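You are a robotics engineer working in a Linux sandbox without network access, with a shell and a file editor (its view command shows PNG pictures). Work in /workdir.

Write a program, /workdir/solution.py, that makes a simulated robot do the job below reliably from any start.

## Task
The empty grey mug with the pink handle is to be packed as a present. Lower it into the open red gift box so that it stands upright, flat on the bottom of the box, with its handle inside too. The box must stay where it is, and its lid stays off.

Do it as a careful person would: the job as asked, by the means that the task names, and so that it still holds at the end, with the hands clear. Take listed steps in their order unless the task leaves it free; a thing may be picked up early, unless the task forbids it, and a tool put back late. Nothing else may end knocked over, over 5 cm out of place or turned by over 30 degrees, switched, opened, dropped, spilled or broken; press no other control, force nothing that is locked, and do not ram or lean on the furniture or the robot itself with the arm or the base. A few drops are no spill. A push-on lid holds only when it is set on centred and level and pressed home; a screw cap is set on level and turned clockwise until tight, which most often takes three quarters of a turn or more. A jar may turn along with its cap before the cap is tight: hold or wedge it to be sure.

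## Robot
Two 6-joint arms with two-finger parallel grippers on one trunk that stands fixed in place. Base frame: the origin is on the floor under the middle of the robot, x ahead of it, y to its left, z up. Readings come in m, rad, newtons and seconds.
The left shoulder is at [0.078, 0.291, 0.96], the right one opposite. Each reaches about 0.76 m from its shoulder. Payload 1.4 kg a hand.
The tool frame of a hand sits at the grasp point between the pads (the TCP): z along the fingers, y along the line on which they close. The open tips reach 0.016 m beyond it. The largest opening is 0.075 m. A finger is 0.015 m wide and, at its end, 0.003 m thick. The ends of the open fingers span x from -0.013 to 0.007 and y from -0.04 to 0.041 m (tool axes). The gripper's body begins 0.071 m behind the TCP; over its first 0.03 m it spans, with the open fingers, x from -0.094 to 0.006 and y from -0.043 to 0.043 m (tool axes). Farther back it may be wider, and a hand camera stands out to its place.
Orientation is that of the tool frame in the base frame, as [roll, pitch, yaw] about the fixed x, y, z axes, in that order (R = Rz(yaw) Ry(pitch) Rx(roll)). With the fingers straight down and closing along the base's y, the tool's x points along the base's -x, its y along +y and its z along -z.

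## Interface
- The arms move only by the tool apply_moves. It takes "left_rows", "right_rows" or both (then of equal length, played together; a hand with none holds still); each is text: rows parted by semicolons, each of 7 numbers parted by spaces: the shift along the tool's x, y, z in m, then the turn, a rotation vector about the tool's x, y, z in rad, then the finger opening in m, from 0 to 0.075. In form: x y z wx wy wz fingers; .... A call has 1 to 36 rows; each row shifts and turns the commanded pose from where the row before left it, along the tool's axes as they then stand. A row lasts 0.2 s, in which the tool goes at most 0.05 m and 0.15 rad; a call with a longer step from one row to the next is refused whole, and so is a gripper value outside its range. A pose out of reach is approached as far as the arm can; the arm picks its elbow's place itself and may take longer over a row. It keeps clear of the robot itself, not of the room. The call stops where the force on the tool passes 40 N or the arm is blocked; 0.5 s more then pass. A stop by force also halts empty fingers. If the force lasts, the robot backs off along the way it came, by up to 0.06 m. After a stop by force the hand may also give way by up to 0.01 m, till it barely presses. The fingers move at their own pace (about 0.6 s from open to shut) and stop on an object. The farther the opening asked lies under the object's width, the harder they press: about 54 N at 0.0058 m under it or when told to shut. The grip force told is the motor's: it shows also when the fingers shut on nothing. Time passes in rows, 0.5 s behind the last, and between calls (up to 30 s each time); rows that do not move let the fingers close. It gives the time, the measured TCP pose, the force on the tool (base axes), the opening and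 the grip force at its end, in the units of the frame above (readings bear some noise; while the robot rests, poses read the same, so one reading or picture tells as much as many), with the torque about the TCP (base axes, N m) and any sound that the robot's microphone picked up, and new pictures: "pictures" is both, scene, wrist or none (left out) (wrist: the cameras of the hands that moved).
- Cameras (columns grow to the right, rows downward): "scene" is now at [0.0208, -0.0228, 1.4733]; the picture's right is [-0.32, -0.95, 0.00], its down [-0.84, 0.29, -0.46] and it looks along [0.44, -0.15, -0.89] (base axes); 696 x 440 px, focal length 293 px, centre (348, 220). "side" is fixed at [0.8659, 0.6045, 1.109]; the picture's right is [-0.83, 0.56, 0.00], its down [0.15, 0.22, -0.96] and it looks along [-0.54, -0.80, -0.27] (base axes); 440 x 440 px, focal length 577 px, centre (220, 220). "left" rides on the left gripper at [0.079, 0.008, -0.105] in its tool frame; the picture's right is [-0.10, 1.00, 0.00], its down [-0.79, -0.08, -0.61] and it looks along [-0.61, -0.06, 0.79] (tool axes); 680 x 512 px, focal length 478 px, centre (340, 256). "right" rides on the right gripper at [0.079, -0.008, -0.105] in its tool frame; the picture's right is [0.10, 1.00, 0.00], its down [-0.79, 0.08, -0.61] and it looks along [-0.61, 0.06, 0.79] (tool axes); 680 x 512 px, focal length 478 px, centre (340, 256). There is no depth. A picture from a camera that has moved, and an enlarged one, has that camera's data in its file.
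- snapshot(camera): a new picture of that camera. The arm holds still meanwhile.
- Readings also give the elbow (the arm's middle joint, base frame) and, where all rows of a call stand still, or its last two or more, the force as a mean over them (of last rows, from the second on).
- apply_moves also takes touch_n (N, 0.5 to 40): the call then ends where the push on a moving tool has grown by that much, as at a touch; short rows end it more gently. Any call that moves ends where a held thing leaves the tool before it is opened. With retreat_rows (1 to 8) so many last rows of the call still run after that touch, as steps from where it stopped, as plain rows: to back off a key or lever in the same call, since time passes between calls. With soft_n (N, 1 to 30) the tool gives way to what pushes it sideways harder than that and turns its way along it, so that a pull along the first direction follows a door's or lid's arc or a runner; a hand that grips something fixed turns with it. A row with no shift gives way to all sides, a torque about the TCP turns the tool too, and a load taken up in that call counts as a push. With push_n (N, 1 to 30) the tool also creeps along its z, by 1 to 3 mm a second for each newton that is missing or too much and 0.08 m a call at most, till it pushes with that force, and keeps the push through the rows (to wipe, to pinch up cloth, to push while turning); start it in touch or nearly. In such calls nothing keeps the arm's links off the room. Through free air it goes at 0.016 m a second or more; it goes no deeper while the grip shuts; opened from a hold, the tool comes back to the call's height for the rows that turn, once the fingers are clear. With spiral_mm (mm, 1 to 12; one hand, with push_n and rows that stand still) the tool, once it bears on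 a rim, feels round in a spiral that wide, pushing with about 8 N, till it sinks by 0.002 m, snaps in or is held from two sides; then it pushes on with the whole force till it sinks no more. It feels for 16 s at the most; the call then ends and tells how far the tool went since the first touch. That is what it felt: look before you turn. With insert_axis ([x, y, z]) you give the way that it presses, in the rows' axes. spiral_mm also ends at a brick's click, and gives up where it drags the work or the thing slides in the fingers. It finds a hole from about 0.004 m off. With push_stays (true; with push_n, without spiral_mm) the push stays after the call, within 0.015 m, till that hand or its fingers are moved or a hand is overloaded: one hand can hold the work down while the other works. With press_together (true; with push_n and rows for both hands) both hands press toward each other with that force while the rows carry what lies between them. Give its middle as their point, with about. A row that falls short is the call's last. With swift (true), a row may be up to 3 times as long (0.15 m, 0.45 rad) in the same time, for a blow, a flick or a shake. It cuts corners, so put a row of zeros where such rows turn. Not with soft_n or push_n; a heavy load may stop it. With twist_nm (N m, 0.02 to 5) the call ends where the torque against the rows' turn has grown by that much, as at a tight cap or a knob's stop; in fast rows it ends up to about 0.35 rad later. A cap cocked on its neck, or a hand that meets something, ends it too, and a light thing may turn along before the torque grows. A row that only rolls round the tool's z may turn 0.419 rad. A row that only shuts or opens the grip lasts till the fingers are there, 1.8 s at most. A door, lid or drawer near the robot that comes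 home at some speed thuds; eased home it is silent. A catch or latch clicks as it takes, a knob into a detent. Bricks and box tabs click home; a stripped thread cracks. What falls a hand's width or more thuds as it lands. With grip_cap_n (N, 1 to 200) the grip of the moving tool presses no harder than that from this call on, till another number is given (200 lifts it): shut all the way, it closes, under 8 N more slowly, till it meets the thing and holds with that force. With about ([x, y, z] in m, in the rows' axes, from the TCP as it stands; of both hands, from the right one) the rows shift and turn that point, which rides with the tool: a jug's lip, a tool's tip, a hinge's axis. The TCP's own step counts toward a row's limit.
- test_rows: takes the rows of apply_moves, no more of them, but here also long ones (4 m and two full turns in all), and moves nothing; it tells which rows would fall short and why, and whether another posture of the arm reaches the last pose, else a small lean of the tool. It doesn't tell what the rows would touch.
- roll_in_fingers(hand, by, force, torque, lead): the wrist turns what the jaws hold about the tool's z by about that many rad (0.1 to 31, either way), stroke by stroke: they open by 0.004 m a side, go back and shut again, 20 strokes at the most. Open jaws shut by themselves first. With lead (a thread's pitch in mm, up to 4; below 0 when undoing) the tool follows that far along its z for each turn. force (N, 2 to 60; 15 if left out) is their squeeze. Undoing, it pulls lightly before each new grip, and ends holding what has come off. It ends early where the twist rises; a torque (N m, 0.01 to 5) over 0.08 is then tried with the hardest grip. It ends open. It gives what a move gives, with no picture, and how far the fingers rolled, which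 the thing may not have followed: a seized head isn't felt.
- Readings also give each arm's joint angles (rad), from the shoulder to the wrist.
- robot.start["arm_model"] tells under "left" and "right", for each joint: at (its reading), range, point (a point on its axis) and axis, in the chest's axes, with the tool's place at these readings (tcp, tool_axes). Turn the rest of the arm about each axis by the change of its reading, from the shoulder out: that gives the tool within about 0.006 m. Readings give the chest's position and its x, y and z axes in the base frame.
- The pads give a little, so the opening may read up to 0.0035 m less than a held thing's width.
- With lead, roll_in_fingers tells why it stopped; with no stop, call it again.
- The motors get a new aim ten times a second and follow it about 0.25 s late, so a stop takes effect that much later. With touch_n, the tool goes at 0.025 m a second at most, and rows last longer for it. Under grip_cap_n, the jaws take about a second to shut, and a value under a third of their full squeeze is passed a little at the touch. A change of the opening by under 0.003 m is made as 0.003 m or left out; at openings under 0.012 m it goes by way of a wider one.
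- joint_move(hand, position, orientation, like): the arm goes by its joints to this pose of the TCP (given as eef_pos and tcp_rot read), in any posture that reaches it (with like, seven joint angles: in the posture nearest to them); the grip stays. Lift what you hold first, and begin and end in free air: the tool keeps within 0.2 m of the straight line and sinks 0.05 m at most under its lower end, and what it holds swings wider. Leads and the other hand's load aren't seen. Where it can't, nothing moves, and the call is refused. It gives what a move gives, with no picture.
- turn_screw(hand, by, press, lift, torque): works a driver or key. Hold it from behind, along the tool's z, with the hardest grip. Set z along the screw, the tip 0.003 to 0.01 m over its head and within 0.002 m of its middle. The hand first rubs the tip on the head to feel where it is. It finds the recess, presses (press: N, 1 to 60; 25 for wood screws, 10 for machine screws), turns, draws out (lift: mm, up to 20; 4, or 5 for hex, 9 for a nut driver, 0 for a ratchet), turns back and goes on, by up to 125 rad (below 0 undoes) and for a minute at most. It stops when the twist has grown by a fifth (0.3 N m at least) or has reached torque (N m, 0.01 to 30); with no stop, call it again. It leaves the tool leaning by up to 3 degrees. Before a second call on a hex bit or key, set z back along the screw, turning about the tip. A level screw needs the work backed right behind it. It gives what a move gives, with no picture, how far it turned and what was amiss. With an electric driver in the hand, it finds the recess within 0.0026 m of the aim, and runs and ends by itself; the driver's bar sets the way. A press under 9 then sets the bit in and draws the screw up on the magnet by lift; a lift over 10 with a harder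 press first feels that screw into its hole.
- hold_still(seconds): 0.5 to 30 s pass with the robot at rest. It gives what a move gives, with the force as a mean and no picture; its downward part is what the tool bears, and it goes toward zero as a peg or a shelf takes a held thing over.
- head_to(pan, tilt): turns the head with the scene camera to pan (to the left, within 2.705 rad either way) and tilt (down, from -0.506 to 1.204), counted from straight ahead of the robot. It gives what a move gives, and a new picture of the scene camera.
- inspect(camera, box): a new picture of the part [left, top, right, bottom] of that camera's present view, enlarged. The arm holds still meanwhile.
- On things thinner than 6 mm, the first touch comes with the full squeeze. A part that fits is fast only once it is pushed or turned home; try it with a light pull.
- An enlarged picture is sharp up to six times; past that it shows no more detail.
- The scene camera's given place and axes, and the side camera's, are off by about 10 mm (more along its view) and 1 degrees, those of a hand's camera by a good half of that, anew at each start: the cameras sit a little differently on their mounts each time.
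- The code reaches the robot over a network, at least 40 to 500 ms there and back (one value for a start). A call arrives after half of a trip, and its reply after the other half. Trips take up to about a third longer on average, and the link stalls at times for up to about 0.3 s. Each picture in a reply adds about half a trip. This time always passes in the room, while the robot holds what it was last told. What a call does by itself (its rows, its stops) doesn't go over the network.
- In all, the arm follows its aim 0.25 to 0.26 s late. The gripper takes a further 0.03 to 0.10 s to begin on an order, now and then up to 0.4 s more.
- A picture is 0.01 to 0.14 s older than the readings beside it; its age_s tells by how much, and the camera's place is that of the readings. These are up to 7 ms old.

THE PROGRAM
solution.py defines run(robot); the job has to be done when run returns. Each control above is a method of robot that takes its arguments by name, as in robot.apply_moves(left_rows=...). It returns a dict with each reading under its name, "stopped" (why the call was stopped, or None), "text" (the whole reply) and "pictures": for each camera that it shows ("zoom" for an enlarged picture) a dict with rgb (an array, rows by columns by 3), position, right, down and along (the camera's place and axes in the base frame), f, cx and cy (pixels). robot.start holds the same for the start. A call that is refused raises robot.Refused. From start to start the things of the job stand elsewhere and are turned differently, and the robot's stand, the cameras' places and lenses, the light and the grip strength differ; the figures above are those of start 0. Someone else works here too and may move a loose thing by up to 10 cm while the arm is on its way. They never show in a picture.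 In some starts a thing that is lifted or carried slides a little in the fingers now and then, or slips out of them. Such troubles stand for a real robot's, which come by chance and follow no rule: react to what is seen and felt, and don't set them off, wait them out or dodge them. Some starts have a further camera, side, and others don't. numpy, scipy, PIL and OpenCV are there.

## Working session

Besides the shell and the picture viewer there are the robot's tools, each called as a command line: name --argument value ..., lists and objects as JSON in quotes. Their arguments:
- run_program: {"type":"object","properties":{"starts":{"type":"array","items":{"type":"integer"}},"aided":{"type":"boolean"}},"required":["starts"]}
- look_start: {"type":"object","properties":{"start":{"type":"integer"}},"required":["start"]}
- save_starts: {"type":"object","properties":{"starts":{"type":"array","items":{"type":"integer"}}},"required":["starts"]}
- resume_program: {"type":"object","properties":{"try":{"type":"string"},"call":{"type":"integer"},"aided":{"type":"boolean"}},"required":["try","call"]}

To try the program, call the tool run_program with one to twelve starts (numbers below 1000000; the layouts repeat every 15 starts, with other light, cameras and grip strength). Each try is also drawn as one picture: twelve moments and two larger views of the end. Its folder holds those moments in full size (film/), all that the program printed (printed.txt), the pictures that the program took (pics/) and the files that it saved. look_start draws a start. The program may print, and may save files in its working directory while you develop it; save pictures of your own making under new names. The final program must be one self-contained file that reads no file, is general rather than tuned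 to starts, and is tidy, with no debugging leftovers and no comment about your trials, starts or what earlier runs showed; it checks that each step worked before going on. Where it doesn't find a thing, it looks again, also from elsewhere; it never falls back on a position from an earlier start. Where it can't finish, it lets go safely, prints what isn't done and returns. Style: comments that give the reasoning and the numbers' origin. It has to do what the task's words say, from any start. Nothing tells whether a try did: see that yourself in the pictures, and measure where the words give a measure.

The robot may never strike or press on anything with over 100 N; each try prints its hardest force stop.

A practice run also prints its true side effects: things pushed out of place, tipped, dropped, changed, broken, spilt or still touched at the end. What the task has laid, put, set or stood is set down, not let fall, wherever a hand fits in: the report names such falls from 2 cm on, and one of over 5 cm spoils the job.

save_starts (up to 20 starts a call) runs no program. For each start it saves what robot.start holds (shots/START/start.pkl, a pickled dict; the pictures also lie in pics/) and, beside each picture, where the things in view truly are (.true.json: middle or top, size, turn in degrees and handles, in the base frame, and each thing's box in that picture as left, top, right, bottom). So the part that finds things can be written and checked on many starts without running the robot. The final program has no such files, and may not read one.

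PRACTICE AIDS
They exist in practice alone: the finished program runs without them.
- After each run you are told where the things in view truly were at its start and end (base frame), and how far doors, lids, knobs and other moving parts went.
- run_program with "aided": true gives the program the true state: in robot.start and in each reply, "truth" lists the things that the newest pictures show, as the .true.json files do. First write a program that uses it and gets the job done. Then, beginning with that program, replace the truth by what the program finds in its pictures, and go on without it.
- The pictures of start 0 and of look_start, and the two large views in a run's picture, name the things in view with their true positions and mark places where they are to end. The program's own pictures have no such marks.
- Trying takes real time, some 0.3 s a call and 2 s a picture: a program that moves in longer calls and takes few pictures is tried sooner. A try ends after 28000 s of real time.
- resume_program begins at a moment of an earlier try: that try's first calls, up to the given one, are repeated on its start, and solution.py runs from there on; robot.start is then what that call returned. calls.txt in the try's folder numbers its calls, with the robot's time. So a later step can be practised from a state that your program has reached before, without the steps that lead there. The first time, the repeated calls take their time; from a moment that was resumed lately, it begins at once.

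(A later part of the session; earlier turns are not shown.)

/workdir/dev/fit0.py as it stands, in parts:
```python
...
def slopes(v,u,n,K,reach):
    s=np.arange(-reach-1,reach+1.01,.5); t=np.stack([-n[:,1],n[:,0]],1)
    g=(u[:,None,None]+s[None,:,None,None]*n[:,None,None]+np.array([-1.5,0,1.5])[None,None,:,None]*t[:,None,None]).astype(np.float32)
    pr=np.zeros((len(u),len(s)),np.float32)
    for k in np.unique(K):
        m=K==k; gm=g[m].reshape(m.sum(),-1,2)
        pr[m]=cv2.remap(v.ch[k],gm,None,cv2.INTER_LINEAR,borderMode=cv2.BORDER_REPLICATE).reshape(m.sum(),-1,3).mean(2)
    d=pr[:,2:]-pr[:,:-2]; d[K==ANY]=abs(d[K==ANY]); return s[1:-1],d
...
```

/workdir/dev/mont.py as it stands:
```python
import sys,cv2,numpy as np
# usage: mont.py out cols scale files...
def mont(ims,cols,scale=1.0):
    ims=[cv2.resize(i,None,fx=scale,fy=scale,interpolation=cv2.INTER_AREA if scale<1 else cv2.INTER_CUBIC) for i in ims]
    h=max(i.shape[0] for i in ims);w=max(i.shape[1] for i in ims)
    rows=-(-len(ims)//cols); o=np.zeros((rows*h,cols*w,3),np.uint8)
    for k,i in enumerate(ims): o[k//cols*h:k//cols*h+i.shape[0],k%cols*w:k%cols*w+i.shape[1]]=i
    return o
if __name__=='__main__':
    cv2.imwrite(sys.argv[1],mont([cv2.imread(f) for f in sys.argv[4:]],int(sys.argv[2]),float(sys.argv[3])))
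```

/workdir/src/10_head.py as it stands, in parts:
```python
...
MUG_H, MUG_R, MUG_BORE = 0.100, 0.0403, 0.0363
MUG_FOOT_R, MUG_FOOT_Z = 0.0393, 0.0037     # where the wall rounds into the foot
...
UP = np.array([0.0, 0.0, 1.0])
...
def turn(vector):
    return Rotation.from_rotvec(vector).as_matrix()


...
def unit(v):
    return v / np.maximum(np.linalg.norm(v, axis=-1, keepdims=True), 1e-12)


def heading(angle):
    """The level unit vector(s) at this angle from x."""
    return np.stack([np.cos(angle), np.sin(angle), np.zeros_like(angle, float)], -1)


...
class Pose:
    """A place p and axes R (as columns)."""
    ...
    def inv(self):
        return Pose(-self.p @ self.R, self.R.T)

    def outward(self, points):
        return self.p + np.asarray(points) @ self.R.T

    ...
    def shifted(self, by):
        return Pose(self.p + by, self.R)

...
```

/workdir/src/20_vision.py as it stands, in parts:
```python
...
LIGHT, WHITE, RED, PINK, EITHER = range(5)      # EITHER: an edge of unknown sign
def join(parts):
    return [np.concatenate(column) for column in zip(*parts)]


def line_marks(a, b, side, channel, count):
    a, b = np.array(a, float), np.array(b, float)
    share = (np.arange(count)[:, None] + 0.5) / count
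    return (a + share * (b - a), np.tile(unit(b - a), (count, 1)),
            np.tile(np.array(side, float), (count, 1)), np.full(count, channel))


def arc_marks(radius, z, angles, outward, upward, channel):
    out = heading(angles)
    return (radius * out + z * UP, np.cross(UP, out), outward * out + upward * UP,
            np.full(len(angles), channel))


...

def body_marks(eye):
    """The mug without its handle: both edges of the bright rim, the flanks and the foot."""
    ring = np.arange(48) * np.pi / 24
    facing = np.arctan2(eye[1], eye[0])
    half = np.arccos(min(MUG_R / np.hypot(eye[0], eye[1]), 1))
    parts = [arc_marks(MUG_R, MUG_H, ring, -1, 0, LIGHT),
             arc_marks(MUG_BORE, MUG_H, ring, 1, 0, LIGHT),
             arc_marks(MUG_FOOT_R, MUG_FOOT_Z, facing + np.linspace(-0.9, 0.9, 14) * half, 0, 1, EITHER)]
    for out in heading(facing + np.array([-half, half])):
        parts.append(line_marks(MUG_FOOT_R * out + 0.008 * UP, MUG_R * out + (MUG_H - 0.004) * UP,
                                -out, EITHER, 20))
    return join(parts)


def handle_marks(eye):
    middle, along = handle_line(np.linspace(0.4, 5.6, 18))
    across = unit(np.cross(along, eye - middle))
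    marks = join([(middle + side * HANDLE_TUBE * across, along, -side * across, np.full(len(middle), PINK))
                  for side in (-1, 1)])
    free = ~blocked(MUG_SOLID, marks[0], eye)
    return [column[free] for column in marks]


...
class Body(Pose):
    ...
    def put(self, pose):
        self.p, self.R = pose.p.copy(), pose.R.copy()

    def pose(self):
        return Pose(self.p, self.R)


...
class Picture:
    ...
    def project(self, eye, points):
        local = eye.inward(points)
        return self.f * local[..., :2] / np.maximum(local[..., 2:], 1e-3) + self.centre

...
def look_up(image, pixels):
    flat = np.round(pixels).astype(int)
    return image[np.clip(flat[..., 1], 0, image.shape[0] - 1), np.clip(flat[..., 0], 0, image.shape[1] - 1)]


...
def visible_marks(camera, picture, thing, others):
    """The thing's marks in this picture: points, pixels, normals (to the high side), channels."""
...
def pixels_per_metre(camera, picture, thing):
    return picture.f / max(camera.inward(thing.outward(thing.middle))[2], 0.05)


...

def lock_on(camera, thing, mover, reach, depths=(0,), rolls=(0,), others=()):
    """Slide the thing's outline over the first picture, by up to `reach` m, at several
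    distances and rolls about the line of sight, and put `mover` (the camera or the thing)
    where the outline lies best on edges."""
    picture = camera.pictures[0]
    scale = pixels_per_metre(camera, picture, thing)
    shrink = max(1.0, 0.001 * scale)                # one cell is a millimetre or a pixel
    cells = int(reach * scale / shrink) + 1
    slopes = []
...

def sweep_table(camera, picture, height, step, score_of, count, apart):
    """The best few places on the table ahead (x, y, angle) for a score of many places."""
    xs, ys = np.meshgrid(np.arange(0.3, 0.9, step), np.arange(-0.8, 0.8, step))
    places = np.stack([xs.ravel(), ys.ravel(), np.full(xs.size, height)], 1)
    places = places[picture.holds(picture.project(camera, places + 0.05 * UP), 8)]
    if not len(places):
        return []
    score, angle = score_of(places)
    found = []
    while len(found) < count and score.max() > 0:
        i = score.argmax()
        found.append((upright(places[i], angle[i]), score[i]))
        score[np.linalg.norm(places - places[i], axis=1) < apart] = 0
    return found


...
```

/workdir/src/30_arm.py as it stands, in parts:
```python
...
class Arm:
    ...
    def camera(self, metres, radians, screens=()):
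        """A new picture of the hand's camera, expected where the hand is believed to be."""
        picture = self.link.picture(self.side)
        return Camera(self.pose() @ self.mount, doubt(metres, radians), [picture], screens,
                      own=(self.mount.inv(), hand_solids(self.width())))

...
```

```bash
cd /workdir && cat dev/e3.py dev/e4.py dev/load.py dev/tt.py dev/j1.py
```

```text
def P(*a): print(*[np.round(x,4).tolist() if isinstance(x,(np.ndarray,float,np.floating)) else x for x in a])
class Rec:
    def __init__(s,robot): s._r=robot; s.log=[]; s.start=robot.start; s.Refused=robot.Refused
    def __getattr__(s,n):
        f=getattr(s._r,n)
        def g(**k):
            r=f(**k); s.log.append((n,k,r)); return r
        return g
    def save(s):
        import pickle; pickle.dump((s.start,s.log),open('log.pkl','wb'))
def tr(link,name='mug'):
    return [(t['centre'],t['yaw'],t['tilt'],t['foot_top_z']) for t in link.now.get('truth',[]) if t['name']==name and 'centre' in t]
def zoom(link,eye,wide,point,radius):
    u=wide.project(eye,point); k=radius*wide.f/np.linalg.norm(point-eye.p)
    box=[int(max(0,u[0]-k)),int(max(0,u[1]-k)),int(min(wide.size[0],u[0]+k)),int(min(wide.size[1],u[1]+k))]
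    return Picture(link.call('inspect',camera='scene',box=box)['pictures']['zoom'])
def survey(link):
    wide=Picture(link.call('head_to',pan=-0.1,tilt=0.87)['pictures']['scene']); eye=wide.told
    out={}
    for name,guesses,make in(('box',box_guesses,box_body),('mug',mug_guesses,mug_body)):
        for g in guesses(eye,wide,TABLE_Z):
            cam=Camera(eye,doubt(FIXED,FIXED),[zoom(link,eye,wide,g.p+.05*UP,.12 if name=='box' else .1)])
            t=make(g,[.03,.03,.015,.02,.02,.3])
            if name=='mug': t.marks=body_marks
            lock_on(cam,t,t,.02); fit([cam],[t],(.01,.008)+NARROWING); a=agreement(cam,t); P(name,g.p,t.p,t.yaw/DEG,t.lean/DEG,a)
            if a[0]>.65: out[name]=(t,cam); break
    (box,cb),(mug,cm)=out['box'],out['mug']
    y,h=handle_yaw([cm],mug); P('handle',(y+mug.yaw)/DEG,h)
    head=Camera(eye,doubt(.01,DEG),cb.pictures+cm.pictures); mug.marks=mug_marks; mug.put(mug@upright(np.zeros(3),y))
    for t in(box,mug): t.expected=upright(np.r_[t.p[:2],TABLE_Z],t.yaw); t.doubt=np.array(standing(.05,.0005,.5))
    fit([head],[box,mug]); P('box',box.p,box.yaw/DEG,agreement(head,box,[mug]),'mug',mug.p,mug.yaw/DEG,agreement(head,mug,[box]))
    return head,wide,box,mug
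def grasp_pose(mug,az,tilt,s,depth):
    R=tool_axes(az,tilt); tip=np.array([0.0065,0,0.017])
    back=0.5*depth*(np.tan(tilt)+np.tan(tilt-45*DEG))*.9
    tipw=mug.p+(MUG_H-depth)*UP+s*0.0365*heading(az+90*DEG)+back*heading(az)
    return Pose(tipw-R@tip,R)
def run(robot):
    robot=Rec(robot)
    try: exp(robot)
    finally: robot.save()
def exp(robot):
    link=Link(robot); arms={h:Arm(link,h) for h in('left','right')}
    for a in arms.values(): a.move(a.parking()); a.measure_mount(); P(a.side,a.mount_measured,a.mount.p,a.cross,a.neck)
    for tilt,depth in TRIALS:
        head,wide,box,mug=survey(link); P('truth',tr(link))
        a=arms['left']; az=np.arctan2(*(mug.p-a.base)[1::-1]); tilt*=DEG
        s=-1 if np.sin(mug.yaw-az)>0 else 1
        G=grasp_pose(mug,az,tilt,s,depth); P('spare',a.spare_reach(G),a.spare_reach(G.shifted(.06*UP)))
        a.opening=0.045
        for k,off in enumerate((-.1*heading(az)+.07*UP,(depth+.015)*UP)):
            P(a.move(G.shifted(off))); cam=a.camera(.012,4*DEG); m=Body(mug,doubt(FIXED,FIXED),body_marks)
            lock_on(cam,m,cam,.05 if k==0 else .015,depths=(-.02,-.01,0,.01,.02),rolls=(-.07,0,.07)); fit([cam],[m]); a.learn(cam)
            P('look',agreement(cam,m),a.error.p*1e3,turn_vector(a.error.R)/DEG)
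        a.settle(G.shifted(off)); P(a.move(G,step=.01)); a.settle(G); P('at',(a.pose().p-G.p)*1e3,link.now['left_wrist_force'])
        link.picture('left'); a.grip(0.0); P('grip',a.width(),link.now['left_finger_force'],link.now['left_wrist_force'],(a.pose().p-G.p)*1e3); link.picture('left'); link.picture('scene'); P(tr(link))
        P(a.move(G.shifted(.05*UP),step=.01)); link.picture('left'); zoom(link,head,wide,mug.p+.1*UP,.14); P('lift',a.width(),link.now['left_wrist_force'],(a.pose().p-G.p)*1e3,tr(link))
        P(a.move(G.shifted(.05*UP-.05*heading(az)),G.shifted(.05*UP))); link.call('hold_still',seconds=10); link.picture('scene'); P('held',a.width(),(a.pose().p-G.p)*1e3,tr(link))
        P(a.move(G.shifted(.012*UP),step=.01))
        for i in range(7):
            st=a.move(a.pose().shifted(-.004*UP),step=.004); link.picture('scene'); P('down',st,(a.pose().p-G.p)*1e3,link.now['left_wrist_force'],tr(link))
        a.grip(0.022); link.picture('scene'); P('open',(a.pose().p-G.p)*1e3,tr(link))
        a.move(a.pose().shifted(.06*UP),step=.01); a.opening=OPEN; a.move(a.pose().shifted(-.1*heading(az)+.04*UP),a.parking())
    link.picture('scene'); P(tr(link))
def P(*a): print(*[np.round(x,4).tolist() if isinstance(x,(np.ndarray,float,np.floating)) else x for x in a])
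class Rec:
    def __init__(s,robot): s._r=robot; s.log=[]; s.start=robot.start; s.Refused=robot.Refused
    def __getattr__(s,n):
        f=getattr(s._r,n)
        def g(**k):
            r=f(**k); s.log.append((n,k,r)); return r
        return g
    def save(s):
        import pickle; pickle.dump((s.start,s.log),open('log.pkl','wb'))
def tr(link,name='mug'):
    return [(t['centre'],t['yaw'],t['tilt'],t['foot_top_z']) for t in link.now.get('truth',[]) if t['name']==name and 'centre' in t]
def zoom(link,eye,wide,point,radius):
    u=wide.project(eye,point); k=radius*wide.f/np.linalg.norm(point-eye.p)
    box=[int(max(0,u[0]-k)),int(max(0,u[1]-k)),int(min(wide.size[0],u[0]+k)),int(min(wide.size[1],u[1]+k))]
    return Picture(link.call('inspect',camera='scene',box=box)['pictures']['zoom'])
def survey(link):
    wide=Picture(link.call('head_to',pan=-0.1,tilt=0.87)['pictures']['scene']); eye=wide.told
    out={}
    for name,guesses,make in(('box',box_guesses,box_body),('mug',mug_guesses,mug_body)):
        for g in guesses(eye,wide,TABLE_Z):
            cam=Camera(eye,doubt(FIXED,FIXED),[zoom(link,eye,wide,g.p+.05*UP,.12 if name=='box' else .1)])
            t=make(g,[.03,.03,.015,.02,.02,.3])
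            if name=='mug': t.marks=body_marks
            lock_on(cam,t,t,.02); fit([cam],[t],(.01,.008)+NARROWING); a=agreement(cam,t); P(name,g.p,t.p,t.yaw/DEG,t.lean/DEG,a)
            if a[0]>.65: out[name]=(t,cam); break
    (box,cb),(mug,cm)=out['box'],out['mug']
    y,h=handle_yaw([cm],mug); P('handle',(y+mug.yaw)/DEG,h)
    head=Camera(eye,doubt(.01,DEG),cb.pictures+cm.pictures); mug.marks=mug_marks; mug.put(mug@upright(np.zeros(3),y))
    for t in(box,mug): t.expected=upright(np.r_[t.p[:2],TABLE_Z],t.yaw); t.doubt=np.array(standing(.05,.0005,.5))
    fit([head],[box,mug]); P('box',box.p,box.yaw/DEG,agreement(head,box,[mug]),'mug',mug.p,mug.yaw/DEG,agreement(head,mug,[box]))
    return head,wide,box,mug
def grasp_pose(mug,az,tilt,s,depth):
    R=tool_axes(az,tilt); tip=np.array([0.0065,0,0.017])
    back=0.5*depth*(np.tan(tilt)+np.tan(tilt-45*DEG))*.9
    tipw=mug.p+(MUG_H-depth)*UP+s*0.0365*heading(az+90*DEG)+back*heading(az)
    return Pose(tipw-R@tip,R)
def run(robot):
    robot=Rec(robot)
    try: exp(robot)
    finally: robot.save()
def exp(robot):
    link=Link(robot); arms={h:Arm(link,h) for h in('left','right')}
    for a in arms.values(): a.move(a.parking()); a.measure_mount(); P(a.side,a.mount_measured,a.mount.p,a.cross,a.neck)
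    for tilt,depth in TRIALS:
        head,wide,box,mug=survey(link); P('truth',tr(link))
        a=arms['left']; az=np.arctan2(*(mug.p-a.base)[1::-1]); tilt*=DEG
        s=-1 if np.sin(mug.yaw-az)>0 else 1
        G=grasp_pose(mug,az,tilt,s,depth); P('spare',a.spare_reach(G),a.spare_reach(G.shifted(.06*UP)))
        a.opening=0.045
        for k,off in enumerate((-.1*heading(az)+.07*UP,(depth+.015)*UP)):
            P(a.move(G.shifted(off))); cam=a.camera(.012,4*DEG); m=Body(mug,doubt(FIXED,FIXED),body_marks)
            lock_on(cam,m,cam,.05 if k==0 else .015,depths=(-.02,-.01,0,.01,.02),rolls=(-.07,0,.07)); fit([cam],[m]); a.learn(cam)
            P('look',agreement(cam,m),a.error.p*1e3,turn_vector(a.error.R)/DEG)
        a.settle(G.shifted(off)); P(a.move(G,step=.01)); a.settle(G); P('at',(a.pose().p-G.p)*1e3,link.now['left_wrist_force'])
        link.picture('left'); a.grip(0.0); P('grip',a.width(),link.now['left_finger_force'],link.now['left_wrist_force'],(a.pose().p-G.p)*1e3); link.picture('left'); link.picture('scene'); P(tr(link))
        H=Pose(a.pose().p,turn(az*UP)); R0=a.pose().R; q0=np.array(link.now['left_joint angles']); tot=[0]
        def step(dz,n=1):
            v=dz*UP@a.reading().R/n; tot[0]+=dz
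            st=a.play([" ".join("%.5f"%x for x in(*v,0,0,0,0))]*n); link.picture('left'); t=tr(link)
            print('%4.0f'%(tot[0]*1e3),np.round(H.inward(a.pose().p)*1e3,1),np.round(turn_vector(a.pose().R@R0.T)@H.R/DEG,1),np.round((np.array(link.now['left_joint angles'])-q0)/DEG,1)[[0,1,3,4,5,6]],np.round(link.now['left_wrist_force']@H.R,1),a.width(),t and (t[0][2],t[0][3][0]),st or '')
        for i in range(8): step(.01,2)
        step(0,10); step(0,10); step(.03,3); step(0,10)
        for i in range(12): step(-.01,2)
        a.grip(0.022); link.picture('scene'); P('open',(a.pose().p-G.p)*1e3,tr(link))
        a.move(a.pose().shifted(.06*UP),step=.01); a.opening=OPEN; a.move(a.pose().shifted(-.1*heading(az)+.04*UP),a.parking())
    link.picture('scene'); P(tr(link))
import glob,sys,pickle,json
sys.path.insert(0,'/workdir/dev')
for _f in sorted(glob.glob('/workdir/src/*.py')): exec(compile(open(_f).read(),_f,'exec'))
from tt import TT
from mont import mont
np.set_printoptions(precision=4, suppress=True, linewidth=170)
def draw(cam,things,pic=None,crop=None):
    pic=pic or cam.pictures[0]; im=pic.rgb[...,::-1].copy(); al=[]
    for t in things:
        _,u,n,K=visible_marks(cam,pic,t,things)
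        if not len(u): continue
        w=max(0.0009*pixels_per_metre(cam,pic,t),1.5); off,st=find_edges(pic,u,n,K,w); al.append(u)
        for p,o,s in zip(u,off,st): cv2.circle(im,tuple(np.round(p*8).astype(int)),10,(0,255,0) if s>3 and abs(o)<=w else (255,0,255),-1,cv2.LINE_AA,3)
    if crop and al:
        u=np.vstack(al); a=np.maximum(u.min(0)-crop,0).astype(int); b=(u.max(0)+crop).astype(int); im=im[a[1]:b[1],a[0]:b[0]]
    return im
def tool(r,h): return Pose(r[h+'_eef_pos'],Rotation.from_euler('xyz',r[h+'_tcp_rot']).as_matrix())
TT={0: ([0.631, 0.139, 161.0], [0.562, -0.088, 52.0]), 1: ([0.667, 0.09, -133.0], [0.592, -0.109, -150.0]), 2: ([0.475, 0.152, 71.0], [0.609, -0.204, -179.0]), 3: ([0.509, -0.052, -131.0], [0.599, -0.411, 46.0]), 4: ([0.634, 0.052, -112.0], [0.653, -0.156, -41.0]), 5: ([0.617, 0.091, 33.0], [0.643, -0.128, -88.0]), 6: ([0.632, 0.111, -91.0], [0.581, -0.166, 164.0]), 7: ([0.477, 0.16, 153.0], [0.529, -0.164, 121.0]), 8: ([0.576, 0.069, 40.0], [0.53, -0.105, -144.0]), 9: ([0.557, 0.02, -127.0], [0.595, -0.158, -137.0]), 10: ([0.677, 0.061, -70.0], [0.703, -0.146, -131.0]), 11: ([0.566, 0.118, -78.0], [0.6, -0.055, 69.0]), 12: ([0.611, 0.026, 42.0], [0.617, -0.163, 1.0]), 13: ([0.612, 0.029, -35.0], [0.598, -0.191, 122.0]), 14: ([0.686, -0.023, -64.0], [0.546, -0.244, 149.0])}
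def layout(r):
    m=[t for t in r['truth'] if t['name']=='mug'][0]['centre']
    return min(TT,key=lambda s:abs(TT[s][0][0]-m[0])+abs(TT[s][0][1]-m[1]))
exec(open('dev/load.py').read())
def fk(m,chest,q):
    T=Pose(np.add(m['tcp'],chest),np.array(m['tool_axes']).T); pts=[];ax=[]; A=Pose(np.zeros(3),np.eye(3))
    for j in range(7):
        a=np.array(m['axis'][j]); p=np.add(m['point'][j],chest); pts.append(A.outward(p)); ax.append(A.R@a)
        R=turn(a*(q[j]-m['at'][j])); A=A@Pose(p-R@p,R)
    T=A@T; ax=np.array(ax); return T,np.c_[np.cross(ax,T.p-pts),ax].T
def ik(m,chest,G,q):
    q=np.array(q)
    for i in range(20):
        T,J=fk(m,chest,q); q=q+np.linalg.lstsq(J,np.r_[G.p-T.p,turn_vector(G.R@T.R.T)],rcond=1e-6)[0]
    return q
if __name__=='__main__':
  for run in sys.argv[1:]:
    st,log=pickle.load(open(f'runs/{run}/log.pkl','rb')); h='left'; m=st['arm_model'][h]; ch=st['chest position']; cmd=tool(st,h); qp=np.array(st[h+'_joint angles'])
    for n,k,r in log:
        if n!='apply_moves' or h+'_rows' not in k: continue
        for row in k[h+'_rows'].split(';'):
            v=np.array(row.split(),float); cmd=cmd@Pose(v[:3],turn(v[3:6]))
        q=np.array(r[h+'_joint angles']); T,J=fk(m,ch,q); q0=ik(m,ch,tool(r,h),q); qc=ik(m,ch,cmd,q); I=[0,1,3,4,5,6]
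        print(' '.join('%5.1f'%x for x in((q-qp)/DEG)[I]),'|',' '.join('%5.2f'%x for x in((qc-q0)/DEG)[I]),'|',' '.join('%5.2f'%x for x in J[2,[1,3,4]]),'%.4f'%r[h+'_grip_width'],'%.1f'%(np.linalg.norm(T.p-tool(r,h).p)*1e3),r[h+'_wrist_force'][2]); qp=q
```

View /workdir/start0/pics/000_scene.png

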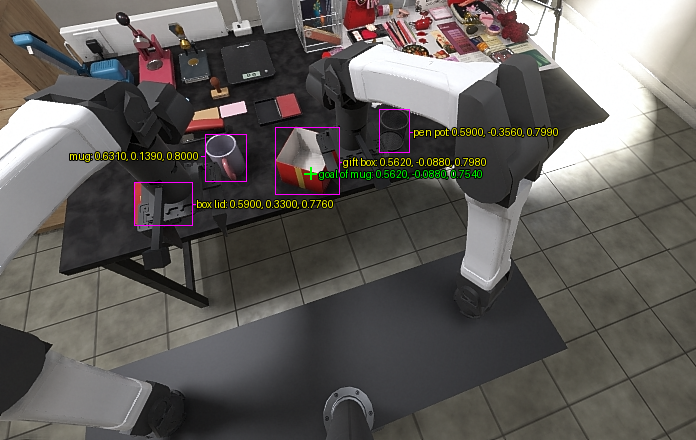

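```bash
cd /workdir && ls runs/006_start6 runs/006_start6/pics runs/006_start6/film && cat runs/006_start6/printed.txt && python3 dev/j1.py 006_start6 && python3 -c "
import pickle,json
s=pickle.load(open('shots/0/start.pkl','rb'))
print(json.dumps(s['arm_model'],default=lambda x:x.tolist()))
print(s['text'])
print(s.keys())
"
```

```text
runs/006_start6:
calls.txt
film
film.png
log.pkl
pics
printed.txt
solution.py

runs/006_start6/film:
00_0s.png
01_5s.png
02_10s.png
03_15s.png
04_21s.png
05_27s.png
06_38s.png
07_44s.png
08_47s.png
09_53s.png
10_53s.png
11_53s.png

runs/006_start6/pics:
000_left.json
000_left.png
000_right.json
000_right.png
000_scene.json
000_scene.png
000_side.json
000_side.png
002_left.json
002_left.png
004_right.json
004_right.png
005_scene.json
005_scene.png
006_zoom.json
006_zoom.png
007_zoom.json
007_zoom.png
009_left.json
009_left.png
012_left.json
012_left.png
016_left.json
016_left.png
018_left.json
018_left.png
019_scene.json
019_scene.png
021_left.json
021_left.png
023_left.json
023_left.png
025_left.json
025_left.png
027_left.json
027_left.png
030_left.json
030_left.png
032_left.json
032_left.png
034_left.json
034_left.png
036_left.json
036_left.png
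039_left.json
039_left.png
041_left.json
041_left.png
043_left.json
043_left.png
046_left.json
046_left.png
048_left.json
048_left.png
050_left.json
050_left.png
052_left.json
052_left.png
054_left.json
054_left.png
057_left.json
057_left.png
059_left.json
059_left.png
061_left.json
061_left.png
063_left.json
063_left.png
065_left.json
065_left.png
068_left.json
068_left.png
070_left.json
070_left.png
072_left.json
072_left.png
074_scene.json
074_scene.png
078_scene.json
078_scene.png
left True [0.08, 0.0069, -0.1018] [-0.044, -0.0, -0.1663] 0.074
right True [0.0758, -0.0088, -0.1038] [-0.044, -0.0, -0.1663] 0.0741
box [0.572, -0.168, 0.75] [0.5687, -0.1604, 0.7512] 73.5772 0.426 (np.float64(1.0), 114)
mug [0.63, 0.13, 0.75] [0.6186, 0.1334, 0.7547] -1.4272 0.8367 (np.float64(0.9866666666666667), 148)
handle -76.4272 24.0
box [0.5688, -0.168, 0.7498] 73.7322 (np.float64(1.0), 114) mug [0.6168, 0.1253, 0.7502] -73.6131 (np.float64(0.8817204301075269), 164)
truth [([0.632, 0.111, 0.8], -91.0, 0, [0.75, 0.85])]
spare 0.0774 0.0626
None
look (np.float64(0.8702290076335878), 114) [15.6652, -1.0308, 0.0164] [2.1938, 6.4698, -1.6968]
None
look (np.float64(0.9357798165137615), 102) [20.5429, -0.099, 0.3909] [2.2117, 5.7401, -1.7269]
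None
at [-0.8164, -0.495, -1.1242] [0.6, -0.7, 2.0]
grip 0.0086 58.0 [0.9, -0.1, 3.0] [-1.447, -0.9847, -2.2984]
[([0.632, 0.112, 0.8], -91.0, 0, [0.75, 0.85])]
  10 [-0.2  0.3  0.9] [-0.1  0.   0. ] [ 0.  -0.1 -0.1  0.2 -0.1  0.1] [-3.5 -0.4 -0.5] 0.0086 (0, 0.75) 
  20 [-2.4  0.4  2.4] [-0.2  0.9  0.2] [ 0.  -0.2 -0.8  1.9  0.   0.2] [-3.5 -0.7 -2.4] 0.0084 (1, 0.749) 
  30 [-8.3  0.6  4.1] [-0.2  3.1  0.3] [ 0.  -0.3 -2.3  5.8  0.2  0.2] [-2.8  0.1 -4.2] 0.0084 (3, 0.748) 
  40 [-12.3   0.3   5.5] [-0.2  4.6  0.4] [ 0.  -0.4 -3.2  8.3  0.3  0.2] [-1.6 -0.4 -4.6] 0.0084 (4, 0.747) 
  50 [-16.9   0.6   8.4] [-0.2  5.9  0.4] [ 0.  -0.8 -3.8 10.6  0.4  0.1] [ 8.2  0.  -5.6] 0.0084 (6, 0.749) 
  60 [-17.2   1.1  18.6] [0.  5.7 0.4] [-0.1 -1.8 -4.4 12.   0.4  0. ] [ 3.6  0.5 -5.4] 0.0084 (5, 0.759) 
  70 [-19.3   1.1  28.4] [0.1 5.8 0.5] [ 0.  -2.9 -4.9 13.8  0.6  0. ] [ 0.2  0.2 -6.4] 0.0084 (6, 0.768) 
  80 [-19.5   1.8  40.1] [0.1 5.7 0.5] [-0.1 -3.8 -6.  15.6  0.5  0. ] [ 0.1  0.  -5.6] 0.0084 (5, 0.78) 
  80 [-19.4   1.8  40.4] [0.1 5.7 0.5] [-0.1 -3.8 -6.1 15.6  0.5  0. ] [ 0.4 -0.4 -6. ] 0.0084 (5, 0.78) 
  80 [-19.2   1.9  40.7] [0.1 5.6 0.5] [-0.1 -3.8 -6.1 15.6  0.5  0. ] [ 0.4  0.2 -4.8] 0.0084 (5, 0.78) 
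 110 [-20.5   2.7  69.4] [0.1 5.8 0.6] [ -0.2  -5.3 -10.3  21.4   0.5  -0.1] [-7.4 -0.5 -5.7] 0.0084 (5, 0.81) 
 110 [-19.9   2.2  70.6] [0.1 5.7 0.5] [ -0.1  -5.4 -10.3  21.4   0.5  -0.1] [-0.3  0.4 -5.4] 0.0084 (5, 0.81) 
 100 [-16.2   1.7  71.7] [0.2 4.7 0.4] [ -0.1  -5.3 -10.2  20.2   0.5  -0.1] [ 8.  -0.2 -1.6] 0.0084 (4, 0.812) 
  90 [-16.6   1.5  63.9] [0.2 4.6 0.4] [-0.1 -5.2 -8.6 18.4  0.6  0. ] [ 2.3  0.2 -1.6] 0.0084 (4, 0.805) 
  80 [-15.8   1.   58.2] [0.2 4.2 0.5] [ 0.  -5.1 -7.2 16.5  0.6  0. ] [-0.3  0.  -0.8] 0.0084 (4, 0.8) 
  70 [-14.8   1.1  53.2] [0.2 3.7 0.4] [ 0.  -4.9 -6.  14.7  0.6  0. ] [ 0.5  0.5 -0.8] 0.0084 (4, 0.796) 
  60 [-15.9   1.4  41.7] [0.2 4.  0.4] [ 0.  -4.3 -4.5 12.9  0.6  0. ] [ 1.1  0.6 -0.1] 0.0084 (4, 0.784) 
  50 [-14.3   1.4  32.7] [0.2 3.9 0.4] [ 0.  -3.4 -3.9 11.2  0.6  0. ] [ 1.2  0.7 -0.1] 0.0084 (4, 0.775) 
  40 [-13.2   1.1  22.9] [0.2 3.9 0.4] [ 0.  -2.5 -3.3  9.7  0.6  0. ] [-0.5  0.3 -0.1] 0.0084 (4, 0.766) 
  30 [-13.6   1.3  11.9] [0.2 3.9 0.4] [ 0.  -1.7 -2.1  7.7  0.6  0. ] [ 0.8  0.  -0.6] 0.0084 (4, 0.755) 
  20 [-12.3   0.5   4. ] [0.3 3.6 0.5] [ 0.1 -0.9 -1.4  6.   0.7  0. ] [-1.   0.4  0.1] 0.0084 (3, 0.747) 
  10 [-7.6  0.5  3.1] [0.2 2.4 0.4] [ 0.1 -0.6 -1.   4.   0.6  0.1] [-0.3  1.   1.6] 0.0084 (3, 0.748) 
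   0 [-2.9  0.3  1.8] [0.1 1.  0.3] [ 0.1 -0.2 -0.6  1.9  0.4  0.1] [-1.9  0.4  2.9] 0.0084 (2, 0.749) 
 -10 [-0.1 -0.3  1.1] [0.  0.3 0.2] [ 0.1  0.1 -0.5  0.8  0.2  0.2] [-0.7 -0.2  6.2] 0.0084 (2, 0.749) 
open [1.38, -2.1594, -1.6132] [([0.633, 0.114, 0.8], -90.0, 0, [0.75, 0.85])]
[([0.633, 0.114, 0.8], -90.0, 0, [0.75, 0.85])]
 -6.2  -5.4   6.8  -0.8  -0.1  10.5 | -0.10 -0.43  0.17 -0.09 -0.54  0.27 | -0.21 -0.21  0.04 0.0751 0.3 2.0
 49.5  21.1   4.3 -71.2  -4.1  17.9 |  0.16  1.13 -1.73  0.68  0.01 -0.56 | -0.47 -0.37 -0.14 0.0451 0.7 -0.5
  1.7  22.3 -27.7  -1.1   2.3  -1.4 |  0.37  0.90 -0.78  0.43  0.64 -0.30 | -0.58 -0.40 -0.16 0.0451 0.4 -0.6
  0.4   0.5  -1.1   1.5   1.0   0.1 |  0.29  0.81 -1.01  1.00  0.41 -0.06 | -0.58 -0.40 -0.16 0.0451 0.7 0.1
  0.1   3.2   3.2  -6.1   0.0   0.0 |  0.17  0.98 -0.04  0.03  0.21  0.10 | -0.58 -0.39 -0.16 0.0451 0.9 2.1
  0.0   0.3   0.9  -0.9   0.0   0.0 |  0.05  0.90 -0.03 -0.13  0.10  0.31 | -0.58 -0.39 -0.16 0.0451 0.3 2.0
  0.0   0.1   0.0   0.0  -0.2   0.0 |  0.03  0.83 -0.11 -0.10  0.25  0.30 | -0.58 -0.39 -0.16 0.0086 0.3 3.0
  0.0  -0.1  -0.1   0.2  -0.1   0.1 |  0.09  0.04 -0.90  1.47  0.32  0.27 | -0.58 -0.39 -0.16 0.0086 1.0 -0.5
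  0.0  -0.1  -0.7   1.7   0.1   0.1 |  0.10 -0.71 -1.03  1.42  0.25  0.09 | -0.58 -0.39 -0.15 0.0084 0.9 -2.4
  0.0  -0.1  -1.5   3.9   0.2   0.0 |  0.10 -1.38 -0.57 -0.55  0.09  0.15 | -0.57 -0.38 -0.15 0.0084 0.8 -4.2
  0.0  -0.1  -0.9   2.5   0.1   0.0 |  0.05 -2.18 -0.38 -1.42 -0.08  0.14 | -0.57 -0.38 -0.14 0.0084 0.4 -4.6
  0.0  -0.4  -0.6   2.3   0.1  -0.1 |  0.09 -2.65 -0.55 -2.11 -0.11  0.18 | -0.57 -0.38 -0.14 0.0084 0.9 -5.6
 -0.1  -1.0  -0.6   1.4   0.0  -0.1 |  0.09 -2.48 -0.91 -1.66 -0.22  0.32 | -0.57 -0.38 -0.14 0.0084 0.5 -5.4
  0.1  -1.1  -0.5   1.7   0.2   0.0 |  0.05 -2.15 -1.49 -1.52 -0.37  0.30 | -0.56 -0.38 -0.14 0.0084 0.5 -6.4
 -0.1  -0.9  -1.1   1.9  -0.1   0.0 |  0.12 -2.04 -1.31 -1.76 -0.35  0.31 | -0.56 -0.38 -0.14 0.0084 0.6 -5.6
  0.0   0.0  -0.1   0.0   0.0   0.0 |  0.12 -2.04 -1.23 -1.83 -0.35  0.31 | -0.56 -0.38 -0.14 0.0084 0.4 -6.0
  0.0   0.0   0.0   0.0   0.0   0.0 |  0.14 -1.99 -1.30 -1.70 -0.29  0.36 | -0.56 -0.38 -0.14 0.0084 0.4 -4.8
 -0.1  -1.5  -4.2   5.8   0.0  -0.1 |  0.19 -2.14 -1.23 -1.79 -0.35  0.32 | -0.56 -0.39 -0.14 0.0084 0.6 -5.7
  0.1  -0.1   0.0   0.0   0.0   0.0 |  0.14 -2.14 -1.00 -1.91 -0.33  0.33 | -0.56 -0.39 -0.14 0.0084 0.7 -5.4
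  0.0   0.1   0.1  -1.2   0.0   0.0 |  0.08 -1.68  0.26 -2.64 -0.32  0.37 | -0.57 -0.39 -0.14 0.0084 0.3 -1.6
  0.0   0.1   1.6  -1.8   0.1   0.1 |  0.07 -1.26 -0.02 -2.67 -0.31  0.36 | -0.57 -0.39 -0.14 0.0084 0.6 -1.6
  0.1   0.1   1.4  -1.9   0.0   0.0 | -0.00 -0.79 -0.04 -2.71 -0.46  0.27 | -0.57 -0.39 -0.14 0.0084 0.3 -0.8
  0.0   0.2   1.2  -1.8   0.0   0.0 |  0.04 -0.30  0.03 -2.82 -0.30  0.35 | -0.57 -0.39 -0.14 0.0084 0.8 -0.8
  0.0   0.6   1.5  -1.8   0.0   0.0 |  0.08 -0.22 -0.29 -2.86 -0.29  0.40 | -0.57 -0.39 -0.14 0.0084 1.4 -0.1
  0.0   0.9   0.6  -1.7   0.0   0.0 |  0.08 -0.33  0.06 -2.99 -0.29  0.39 | -0.57 -0.39 -0.14 0.0084 0.4 -0.1
  0.0   0.9   0.6  -1.5   0.0   0.0 |  0.06 -0.45  0.32 -3.13 -0.31  0.37 | -0.57 -0.38 -0.14 0.0084 0.3 -0.1
  0.0   0.8   1.2  -2.0   0.0   0.0 |  0.09 -0.31 -0.18 -2.77 -0.28  0.39 | -0.57 -0.38 -0.14 0.0084 0.2 -0.6
  0.1   0.8   0.7  -1.7   0.1   0.0 | -0.03 -0.13 -0.16 -2.68 -0.46  0.29 | -0.57 -0.38 -0.15 0.0084 0.5 0.1
  0.0   0.3   0.4  -2.0  -0.1   0.1 |  0.01  0.50  0.23 -2.49 -0.28  0.34 | -0.57 -0.38 -0.15 0.0084 0.2 1.6
  0.0   0.4   0.4  -2.1  -0.2   0.0 |  0.03  1.17  0.31 -1.83 -0.11  0.24 | -0.58 -0.39 -0.15 0.0084 0.6 2.9
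  0.0   0.3   0.1  -1.1  -0.2   0.1 |  0.01  1.89  0.87 -2.43  0.04  0.17 | -0.58 -0.39 -0.16 0.0084 0.5 6.2
  0.0   0.3   0.0  -1.1   0.0   0.0 |  0.02  1.60  0.82 -1.28  0.13  0.18 | -0.58 -0.39 -0.16 0.0224 0.8 3.6
  0.0  -2.4  -4.4   9.2   0.0  -0.1 |  0.03 -0.85 -0.60  0.07 -0.02  0.20 | -0.58 -0.39 -0.15 0.0224 0.7 -2.8
-50.6 -48.6  26.8  63.1  -1.2 -16.5 | -0.03  0.48 -0.81  0.49  0.36 -0.02 | -0.22 -0.24  0.01 0.0751 0.3 -2.6
{"left": {"at": [0.48677, 0.17802, 0.0, 1.53484, 1.42401, 1.57533, 0.48328], "range": [[-2.58309, 3.01942], [-1.53589, 2.05949], [0.0, 0.0], [0.03491, 3.05433], [-1.53589, 1.53589], [0.03491, 3.10669], [-2.05949, 2.05949]], "point": [[0.06, 0.3, -0.0409], [0.0777, 0.2906, 0.0], [0.0777, 0.2906, 0.0], [0.119, 0.2688, 0.2598], [0.3409, 0.1514, 0.2845], [0.3761, 0.1327, 0.2107], [0.3414, 0.1513, 0.1752]], "axis": [[0.0, 0.0, -1.0], [0.4677, 0.8839, 0.0], [0.0, 0.0, 0.0], [0.4677, 0.8839, 0.0], [0.4677, 0.8839, 0.0], [0.8839, -0.4677, 0.0047], [-0.0063, -0.0018, 1.0]], "slides": [false, false, false, false, false, false, false], "tcp": [0.2982, 0.1517, 0.044], "tool_axes": [[-1.0, 0.0033, -0.0063], [0.0033, 1.0, 0.0019], [0.0063, 0.0018, -1.0]]}, "right": {"at": [0.38485, 0.38903, 0.0, 1.51442, 1.23639, 1.56486, 0.38275], "range": [[-2.58309, 3.01942], [-1.53589, 2.05949], [0.0, 0.0], [0.03491, 3.05433], [-1.53589, 1.53589], [0.03491, 3.10669], [-2.05949, 2.05949]], "point": [[0.06, -0.3, -0.0409], [0.0785, -0.2925, 0.0], [0.0785, -0.2925, 0.0], [0.1713, -0.2549, 0.2443], [0.4041, -0.1606, 0.2209], [0.4409, -0.1458, 0.147], [0.4042, -0.1604, 0.1117]], "axis": [[0.0, 0.0, 1.0], [-0.3754, 0.9269, 0.0], [0.0, 0.0, 0.0], [-0.3754, 0.9269, 0.0], [-0.3754, 0.9269, 0.0], [-0.9269, -0.3754, -0.0017], [-0.0006, 0.0061, -1.0]], "slides": [false, false, false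, false, false, false, false], "tcp": [0.3602, -0.1596, -0.0193], "tool_axes": [[-1.0, -0.002, 0.0006], [-0.002, 1.0, 0.0061], [-0.0006, 0.0061, -1.0]]}}
clock: 0.0
left_eef_pos: [0.2983, 0.1516, 1.004]
left_tcp_rot: [3.14, 0.007, 3.138]
left_wrist_force: [0.1, -0.7, -0.1]
left_torque: [-0.01, 0.01, 0.02]
left_grip_width: 0.075
left_finger_force: 0.0
left_joint angles: [0.487, 0.178, 0.0, 1.534, 1.424, 1.576, 0.483]
left_elbow: [0.1191, 0.2691, 1.22]
right_eef_pos: [0.36, -0.1598, 0.9408]
right_tcp_rot: [3.134, 0.0, -3.14]
right_wrist_force: [0.0, 0.0, 0.1]
right_torque: [0.0, -0.03, 0.01]
right_grip_width: 0.075
right_finger_force: 0.1
right_joint angles: [0.384, 0.389, 0.0, 1.515, 1.236, 1.566, 0.382]
right_elbow: [0.1711, -0.2551, 1.2041]
chest position: [0.0001, 0.0001, 0.9601]
chest axes: [[1.0, -0.0002, 0.0], [0.0002, 1.0, 0.0], [0.0, 0.0, 1.0]]
head pan, tilt: [-0.328, 1.091]
dict_keys(['stopped', 'text', 'clock', 'left_eef_pos', 'left_tcp_rot', 'left_wrist_force', 'left_torque', 'left_grip_width', 'left_finger_force', 'left_joint angles', 'left_elbow', 'right_eef_pos', 'right_tcp_rot', 'right_wrist_force', 'right_torque', 'right_grip_width', 'right_finger_force', 'right_joint angles', 'right_elbow', 'chest position', 'chest axes', 'head pan, tilt', 'pictures', 'arm_model'])
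```

```bash
cd /workdir && cp -r src dev/src_v0 && python3 - <<'EOF'
import re
p='src/20_vision.py'; s=open(p).read()
old=s[s.index('def body_marks(eye):'):s.index('def handle_marks(eye):')]
new='''def body_marks(eye):
    """The mug without its handle: the bright rim, the flanks and the foot."""
    ring = np.arange(48) * np.pi / 24
    facing, distance = np.arctan2(eye[1], eye[0]), np.hypot(eye[0], eye[1])
    half = np.arccos(min(MUG_R / distance, 1))
    if eye[2] - MUG_H > 0.2 * distance:
        parts = [arc_marks(MUG_R, MUG_H, ring, -1, 0, LIGHT), arc_marks(MUG_BORE, MUG_H, ring, 1, 0, LIGHT)]
    else:                       # seen nearly edge-on, the rim's two edges merge
        shown = ring if eye[2] > MUG_H else facing + np.linspace(-0.95, 0.95, 32) * half
        parts = [arc_marks((MUG_R + MUG_BORE) / 2 + 0.001, MUG_H, shown, 0, 1, EITHER)]
    parts.append(arc_marks(MUG_FOOT_R, MUG_FOOT_Z, facing + np.linspace(-0.9, 0.9, 14) * half, 0, 1, EITHER))
    for out in heading(facing + np.array([-half, half])):
        parts.append(line_marks(MUG_FOOT_R * out + 0.008 * UP, MUG_R * out + (MUG_H - 0.004) * UP,
                                -out, EITHER, 20))
    return join(parts)


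'''
s=s.replace(old,new)
old=s[s.index('def lock_on('):s.index('def sweep_table(')]
new='''class Votes:
    """Slides outlines over a camera's first picture, by up to `reach` m at the thing's
    distance, and tells how well they lie on edges."""

    def __init__(self, camera, thing, reach):
        self.camera, self.picture = camera, camera.pictures[0]
        scale = pixels_per_metre(camera, self.picture, thing)
        self.cell = max(1.0, 0.001 * scale)         # a millimetre or a pixel
        self.span = int(reach * scale / self.cell) + 1
        self.slopes = []
        for channel in self.picture.channels:
            small = cv2.resize(channel, None, fx=1 / self.cell, fy=1 / self.cell, interpolation=cv2.INTER_AREA)
            self.slopes.append([np.pad(part, self.span + 1)
                                for part in np.gradient(cv2.GaussianBlur(small, (0, 0), 1.2))])

    def cast(self, thing, others):
        """The votes for each slide (no slide is in the middle) and the number of voters."""
        _, pixels, normal, channel = visible_marks(self.camera, self.picture, thing, others)
        side = 2 * self.span + 1
        votes = np.zeros((side, side), np.float32)
        for (x, y), (nx, ny), c in zip(np.round((pixels + 0.5) / self.cell + 0.5).astype(int), normal, channel):
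            part = np.s_[y:y + side, x:x + side]
            slope = self.slopes[c][1][part] * np.float32(nx) + self.slopes[c][0][part] * np.float32(ny)
            votes += np.clip(0.5 * abs(slope) if c == EITHER else slope, 0, 5)
        return votes, len(pixels)


def lock_on(camera, thing, mover, reach, depths=(0,), rolls=(0,), others=()):
    """Try the thing's outline all over one picture, at several distances and rolls about the
    line of sight, and put `mover` (the camera or the thing) where it lies best on edges."""
    ballot, picture = Votes(camera, thing, reach), camera.pictures[0]
    start, middle = thing.pose(), thing.outward(thing.middle)
    sight = unit(middle - camera.p)
    best, best_pose = -1, start
    for depth, roll in itertools.product(depths, rolls):
        R = turn(roll * sight)
        thing.put(Pose(middle + depth * sight + R @ (start.p - middle), R @ start.R))
        votes, voters = ballot.cast(thing, others)
        merit = votes.max() / (voters + 20)         # 20: a handful of marks proves little
        if merit > best:
            slide = (np.array(np.unravel_index(votes.argmax(), votes.shape))[::-1] - ballot.span) * ballot.cell
            seen = unit(camera.R @ np.r_[(picture.project(camera, middle) + slide - picture.centre) / picture.f, 1])
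            swing = turn(np.cross(sight, seen))
            best, best_pose = merit, Pose(camera.p + swing @ (thing.p - camera.p), swing @ thing.R)
    if mover is thing:
        thing.put(best_pose)
    else:
        thing.put(start)
        camera.put(start @ best_pose.inv() @ camera)


def lock_in_space(cameras, thing, reach, turns=((0, 0, 0),), others=()):
    """Put the thing where its outline lies best on edges in all the cameras at once, trying
    these turns about its middle and all shifts up to `reach` (m along x, y and z)."""
    shifts = np.stack(np.meshgrid(*[np.arange(-(r // 0.0015), r // 0.0015 + 1) * 0.0015 for r in reach]), -1)
    shifts = shifts.reshape(-1, 3)
    start, middle = thing.pose(), thing.outward(thing.middle)
    ballots = [Votes(camera, thing, 1.5 * max(reach)) for camera in cameras]
    slides = [(b.picture.project(b.camera, middle + shifts) - b.picture.project(b.camera, middle)) / b.cell + b.span
              for b in ballots]
    nearness = 1 - 0.1 * (shifts ** 2).sum(1) / max(reach) ** 2     # of equals, the least shift wins
    best, best_pose = -1, start
    for R in turn(np.array(turns, float)):
        thing.put(Pose(middle + R @ (start.p - middle), R @ start.R))
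        casts = [ballot.cast(thing, others) for ballot in ballots]
        merit = (nearness * sum(look_up(votes, slide) for (votes, _), slide in zip(casts, slides))
                 / (sum(voters for _, voters in casts) + 20))
        if merit.max() > best:
            best, best_pose = merit.max(), thing.shifted(shifts[merit.argmax()])
    thing.put(best_pose)


'''
s=s.replace(old,new)
open(p,'w').write(s)
EOF
python3 - <<'EOF'
import json,glob
for s in range(15):
    d={}
    for f in glob.glob(f'/workdir/shots/{s}/pics/*.true.json'):
        t=json.load(open(f))
        t=t if isinstance(t,list) else t.get('things',t)
        for x in t:
            d[x['name']]=x
    print(s,[(k,v.get('centre',v.get('top'))) for k,v in d.items()])
print(d)
EOF
```

```text
0 [('mug', [0.631, 0.139, 0.8]), ('gift box', [0.562, -0.088, 0.798]), ('pen pot', [0.59, -0.356, 0.799]), ('box lid', [0.59, 0.33, 0.776])]
1 [('mug', [0.667, 0.09, 0.8]), ('box lid', [0.64, 0.28, 0.776]), ('gift box', [0.592, -0.109, 0.798])]
2 [('mug', [0.475, 0.152, 0.8]), ('gift box', [0.609, -0.204, 0.798]), ('box lid', [0.54, 0.33, 0.776]), ('pen pot', [0.54, -0.501, 0.799])]
3 [('mug', [0.509, -0.052, 0.8]), ('box lid', [0.59, 0.28, 0.776]), ('gift box', [0.599, -0.411, 0.798]), ('pen pot', [0.59, -0.571, 0.799])]
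4 [('mug', [0.634, 0.052, 0.8]), ('gift box', [0.653, -0.156, 0.798]), ('box lid', [0.64, 0.38, 0.776]), ('pen pot', [0.701, -0.35, 0.799])]
5 [('mug', [0.617, 0.091, 0.8]), ('gift box', [0.643, -0.128, 0.798]), ('pen pot', [0.688, -0.4, 0.799]), ('box lid', [0.64, 0.33, 0.776])]
6 [('mug', [0.632, 0.111, 0.8]), ('gift box', [0.581, -0.166, 0.798]), ('pen pot', [0.634, -0.35, 0.799]), ('box lid', [0.59, 0.38, 0.776])]
7 [('mug', [0.477, 0.16, 0.8]), ('gift box', [0.529, -0.164, 0.798]), ('box lid', [0.54, 0.38, 0.776]), ('pen pot', [0.54, -0.319, 0.799]), ('stapler arm', [0.755, 0.248, 0.791])]
8 [('mug', [0.576, 0.069, 0.8]), ('gift box', [0.53, -0.105, 0.798]), ('pen pot', [0.54, -0.337, 0.799]), ('box lid', [0.54, 0.33, 0.776])]
9 [('mug', [0.557, 0.02, 0.8]), ('gift box', [0.595, -0.158, 0.798]), ('pen pot', [0.625, -0.4, 0.799]), ('box lid', [0.59, 0.33, 0.776])]
10 [('mug', [0.677, 0.061, 0.8])]
11 [('mug', [0.566, 0.118, 0.8]), ('gift box', [0.6, -0.055, 0.798]), ('box lid', [0.59, 0.28, 0.776])]
12 [('mug', [0.611, 0.026, 0.8]), ('gift box', [0.617, -0.163, 0.798]), ('box lid', [0.64, 0.33, 0.776])]
13 [('mug', [0.612, 0.029, 0.8]), ('gift box', [0.598, -0.191, 0.798]), ('pen pot', [0.712, -0.4, 0.799]), ('box lid', [0.64, 0.33, 0.776])]
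14 [('mug', [0.686, -0.023, 0.8]), ('gift box', [0.546, -0.244, 0.798]), ('box lid', [0.59, 0.33, 0.776]), ('pen pot', [0.59, -0.53, 0.799])]
{'mug': {'name': 'mug', 'centre': [0.686, -0.023, 0.8], 'size': [0.119, 0.08, 0.1], 'yaw': -64.0, 'tilt': 0, 'foot_top_z': [0.75, 0.85], 'box': [0, 415, 67, 512]}, 'gift box': {'name': 'gift box', 'centre': [0.546, -0.244, 0.798], 'size': [0.131, 0.131, 0.097], 'yaw': 149.0, 'tilt': 0, 'foot_top_z': [0.75, 0.847]}, 'box lid': {'name': 'box lid', 'centre': [0.59, 0.33, 0.776], 'size': [0.139, 0.139, 0.052], 'yaw': -90.0, 'tilt': 0, 'foot_top_z': [0.75, 0.802], 'box': [253, 321, 375, 438]}, 'pen pot': {'name': 'pen pot', 'centre': [0.59, -0.53, 0.799], 'size': [0.08, 0.08, 0.098], 'yaw': -90.0, 'tilt': 0, 'foot_top_z': [0.75, 0.848]}}
```

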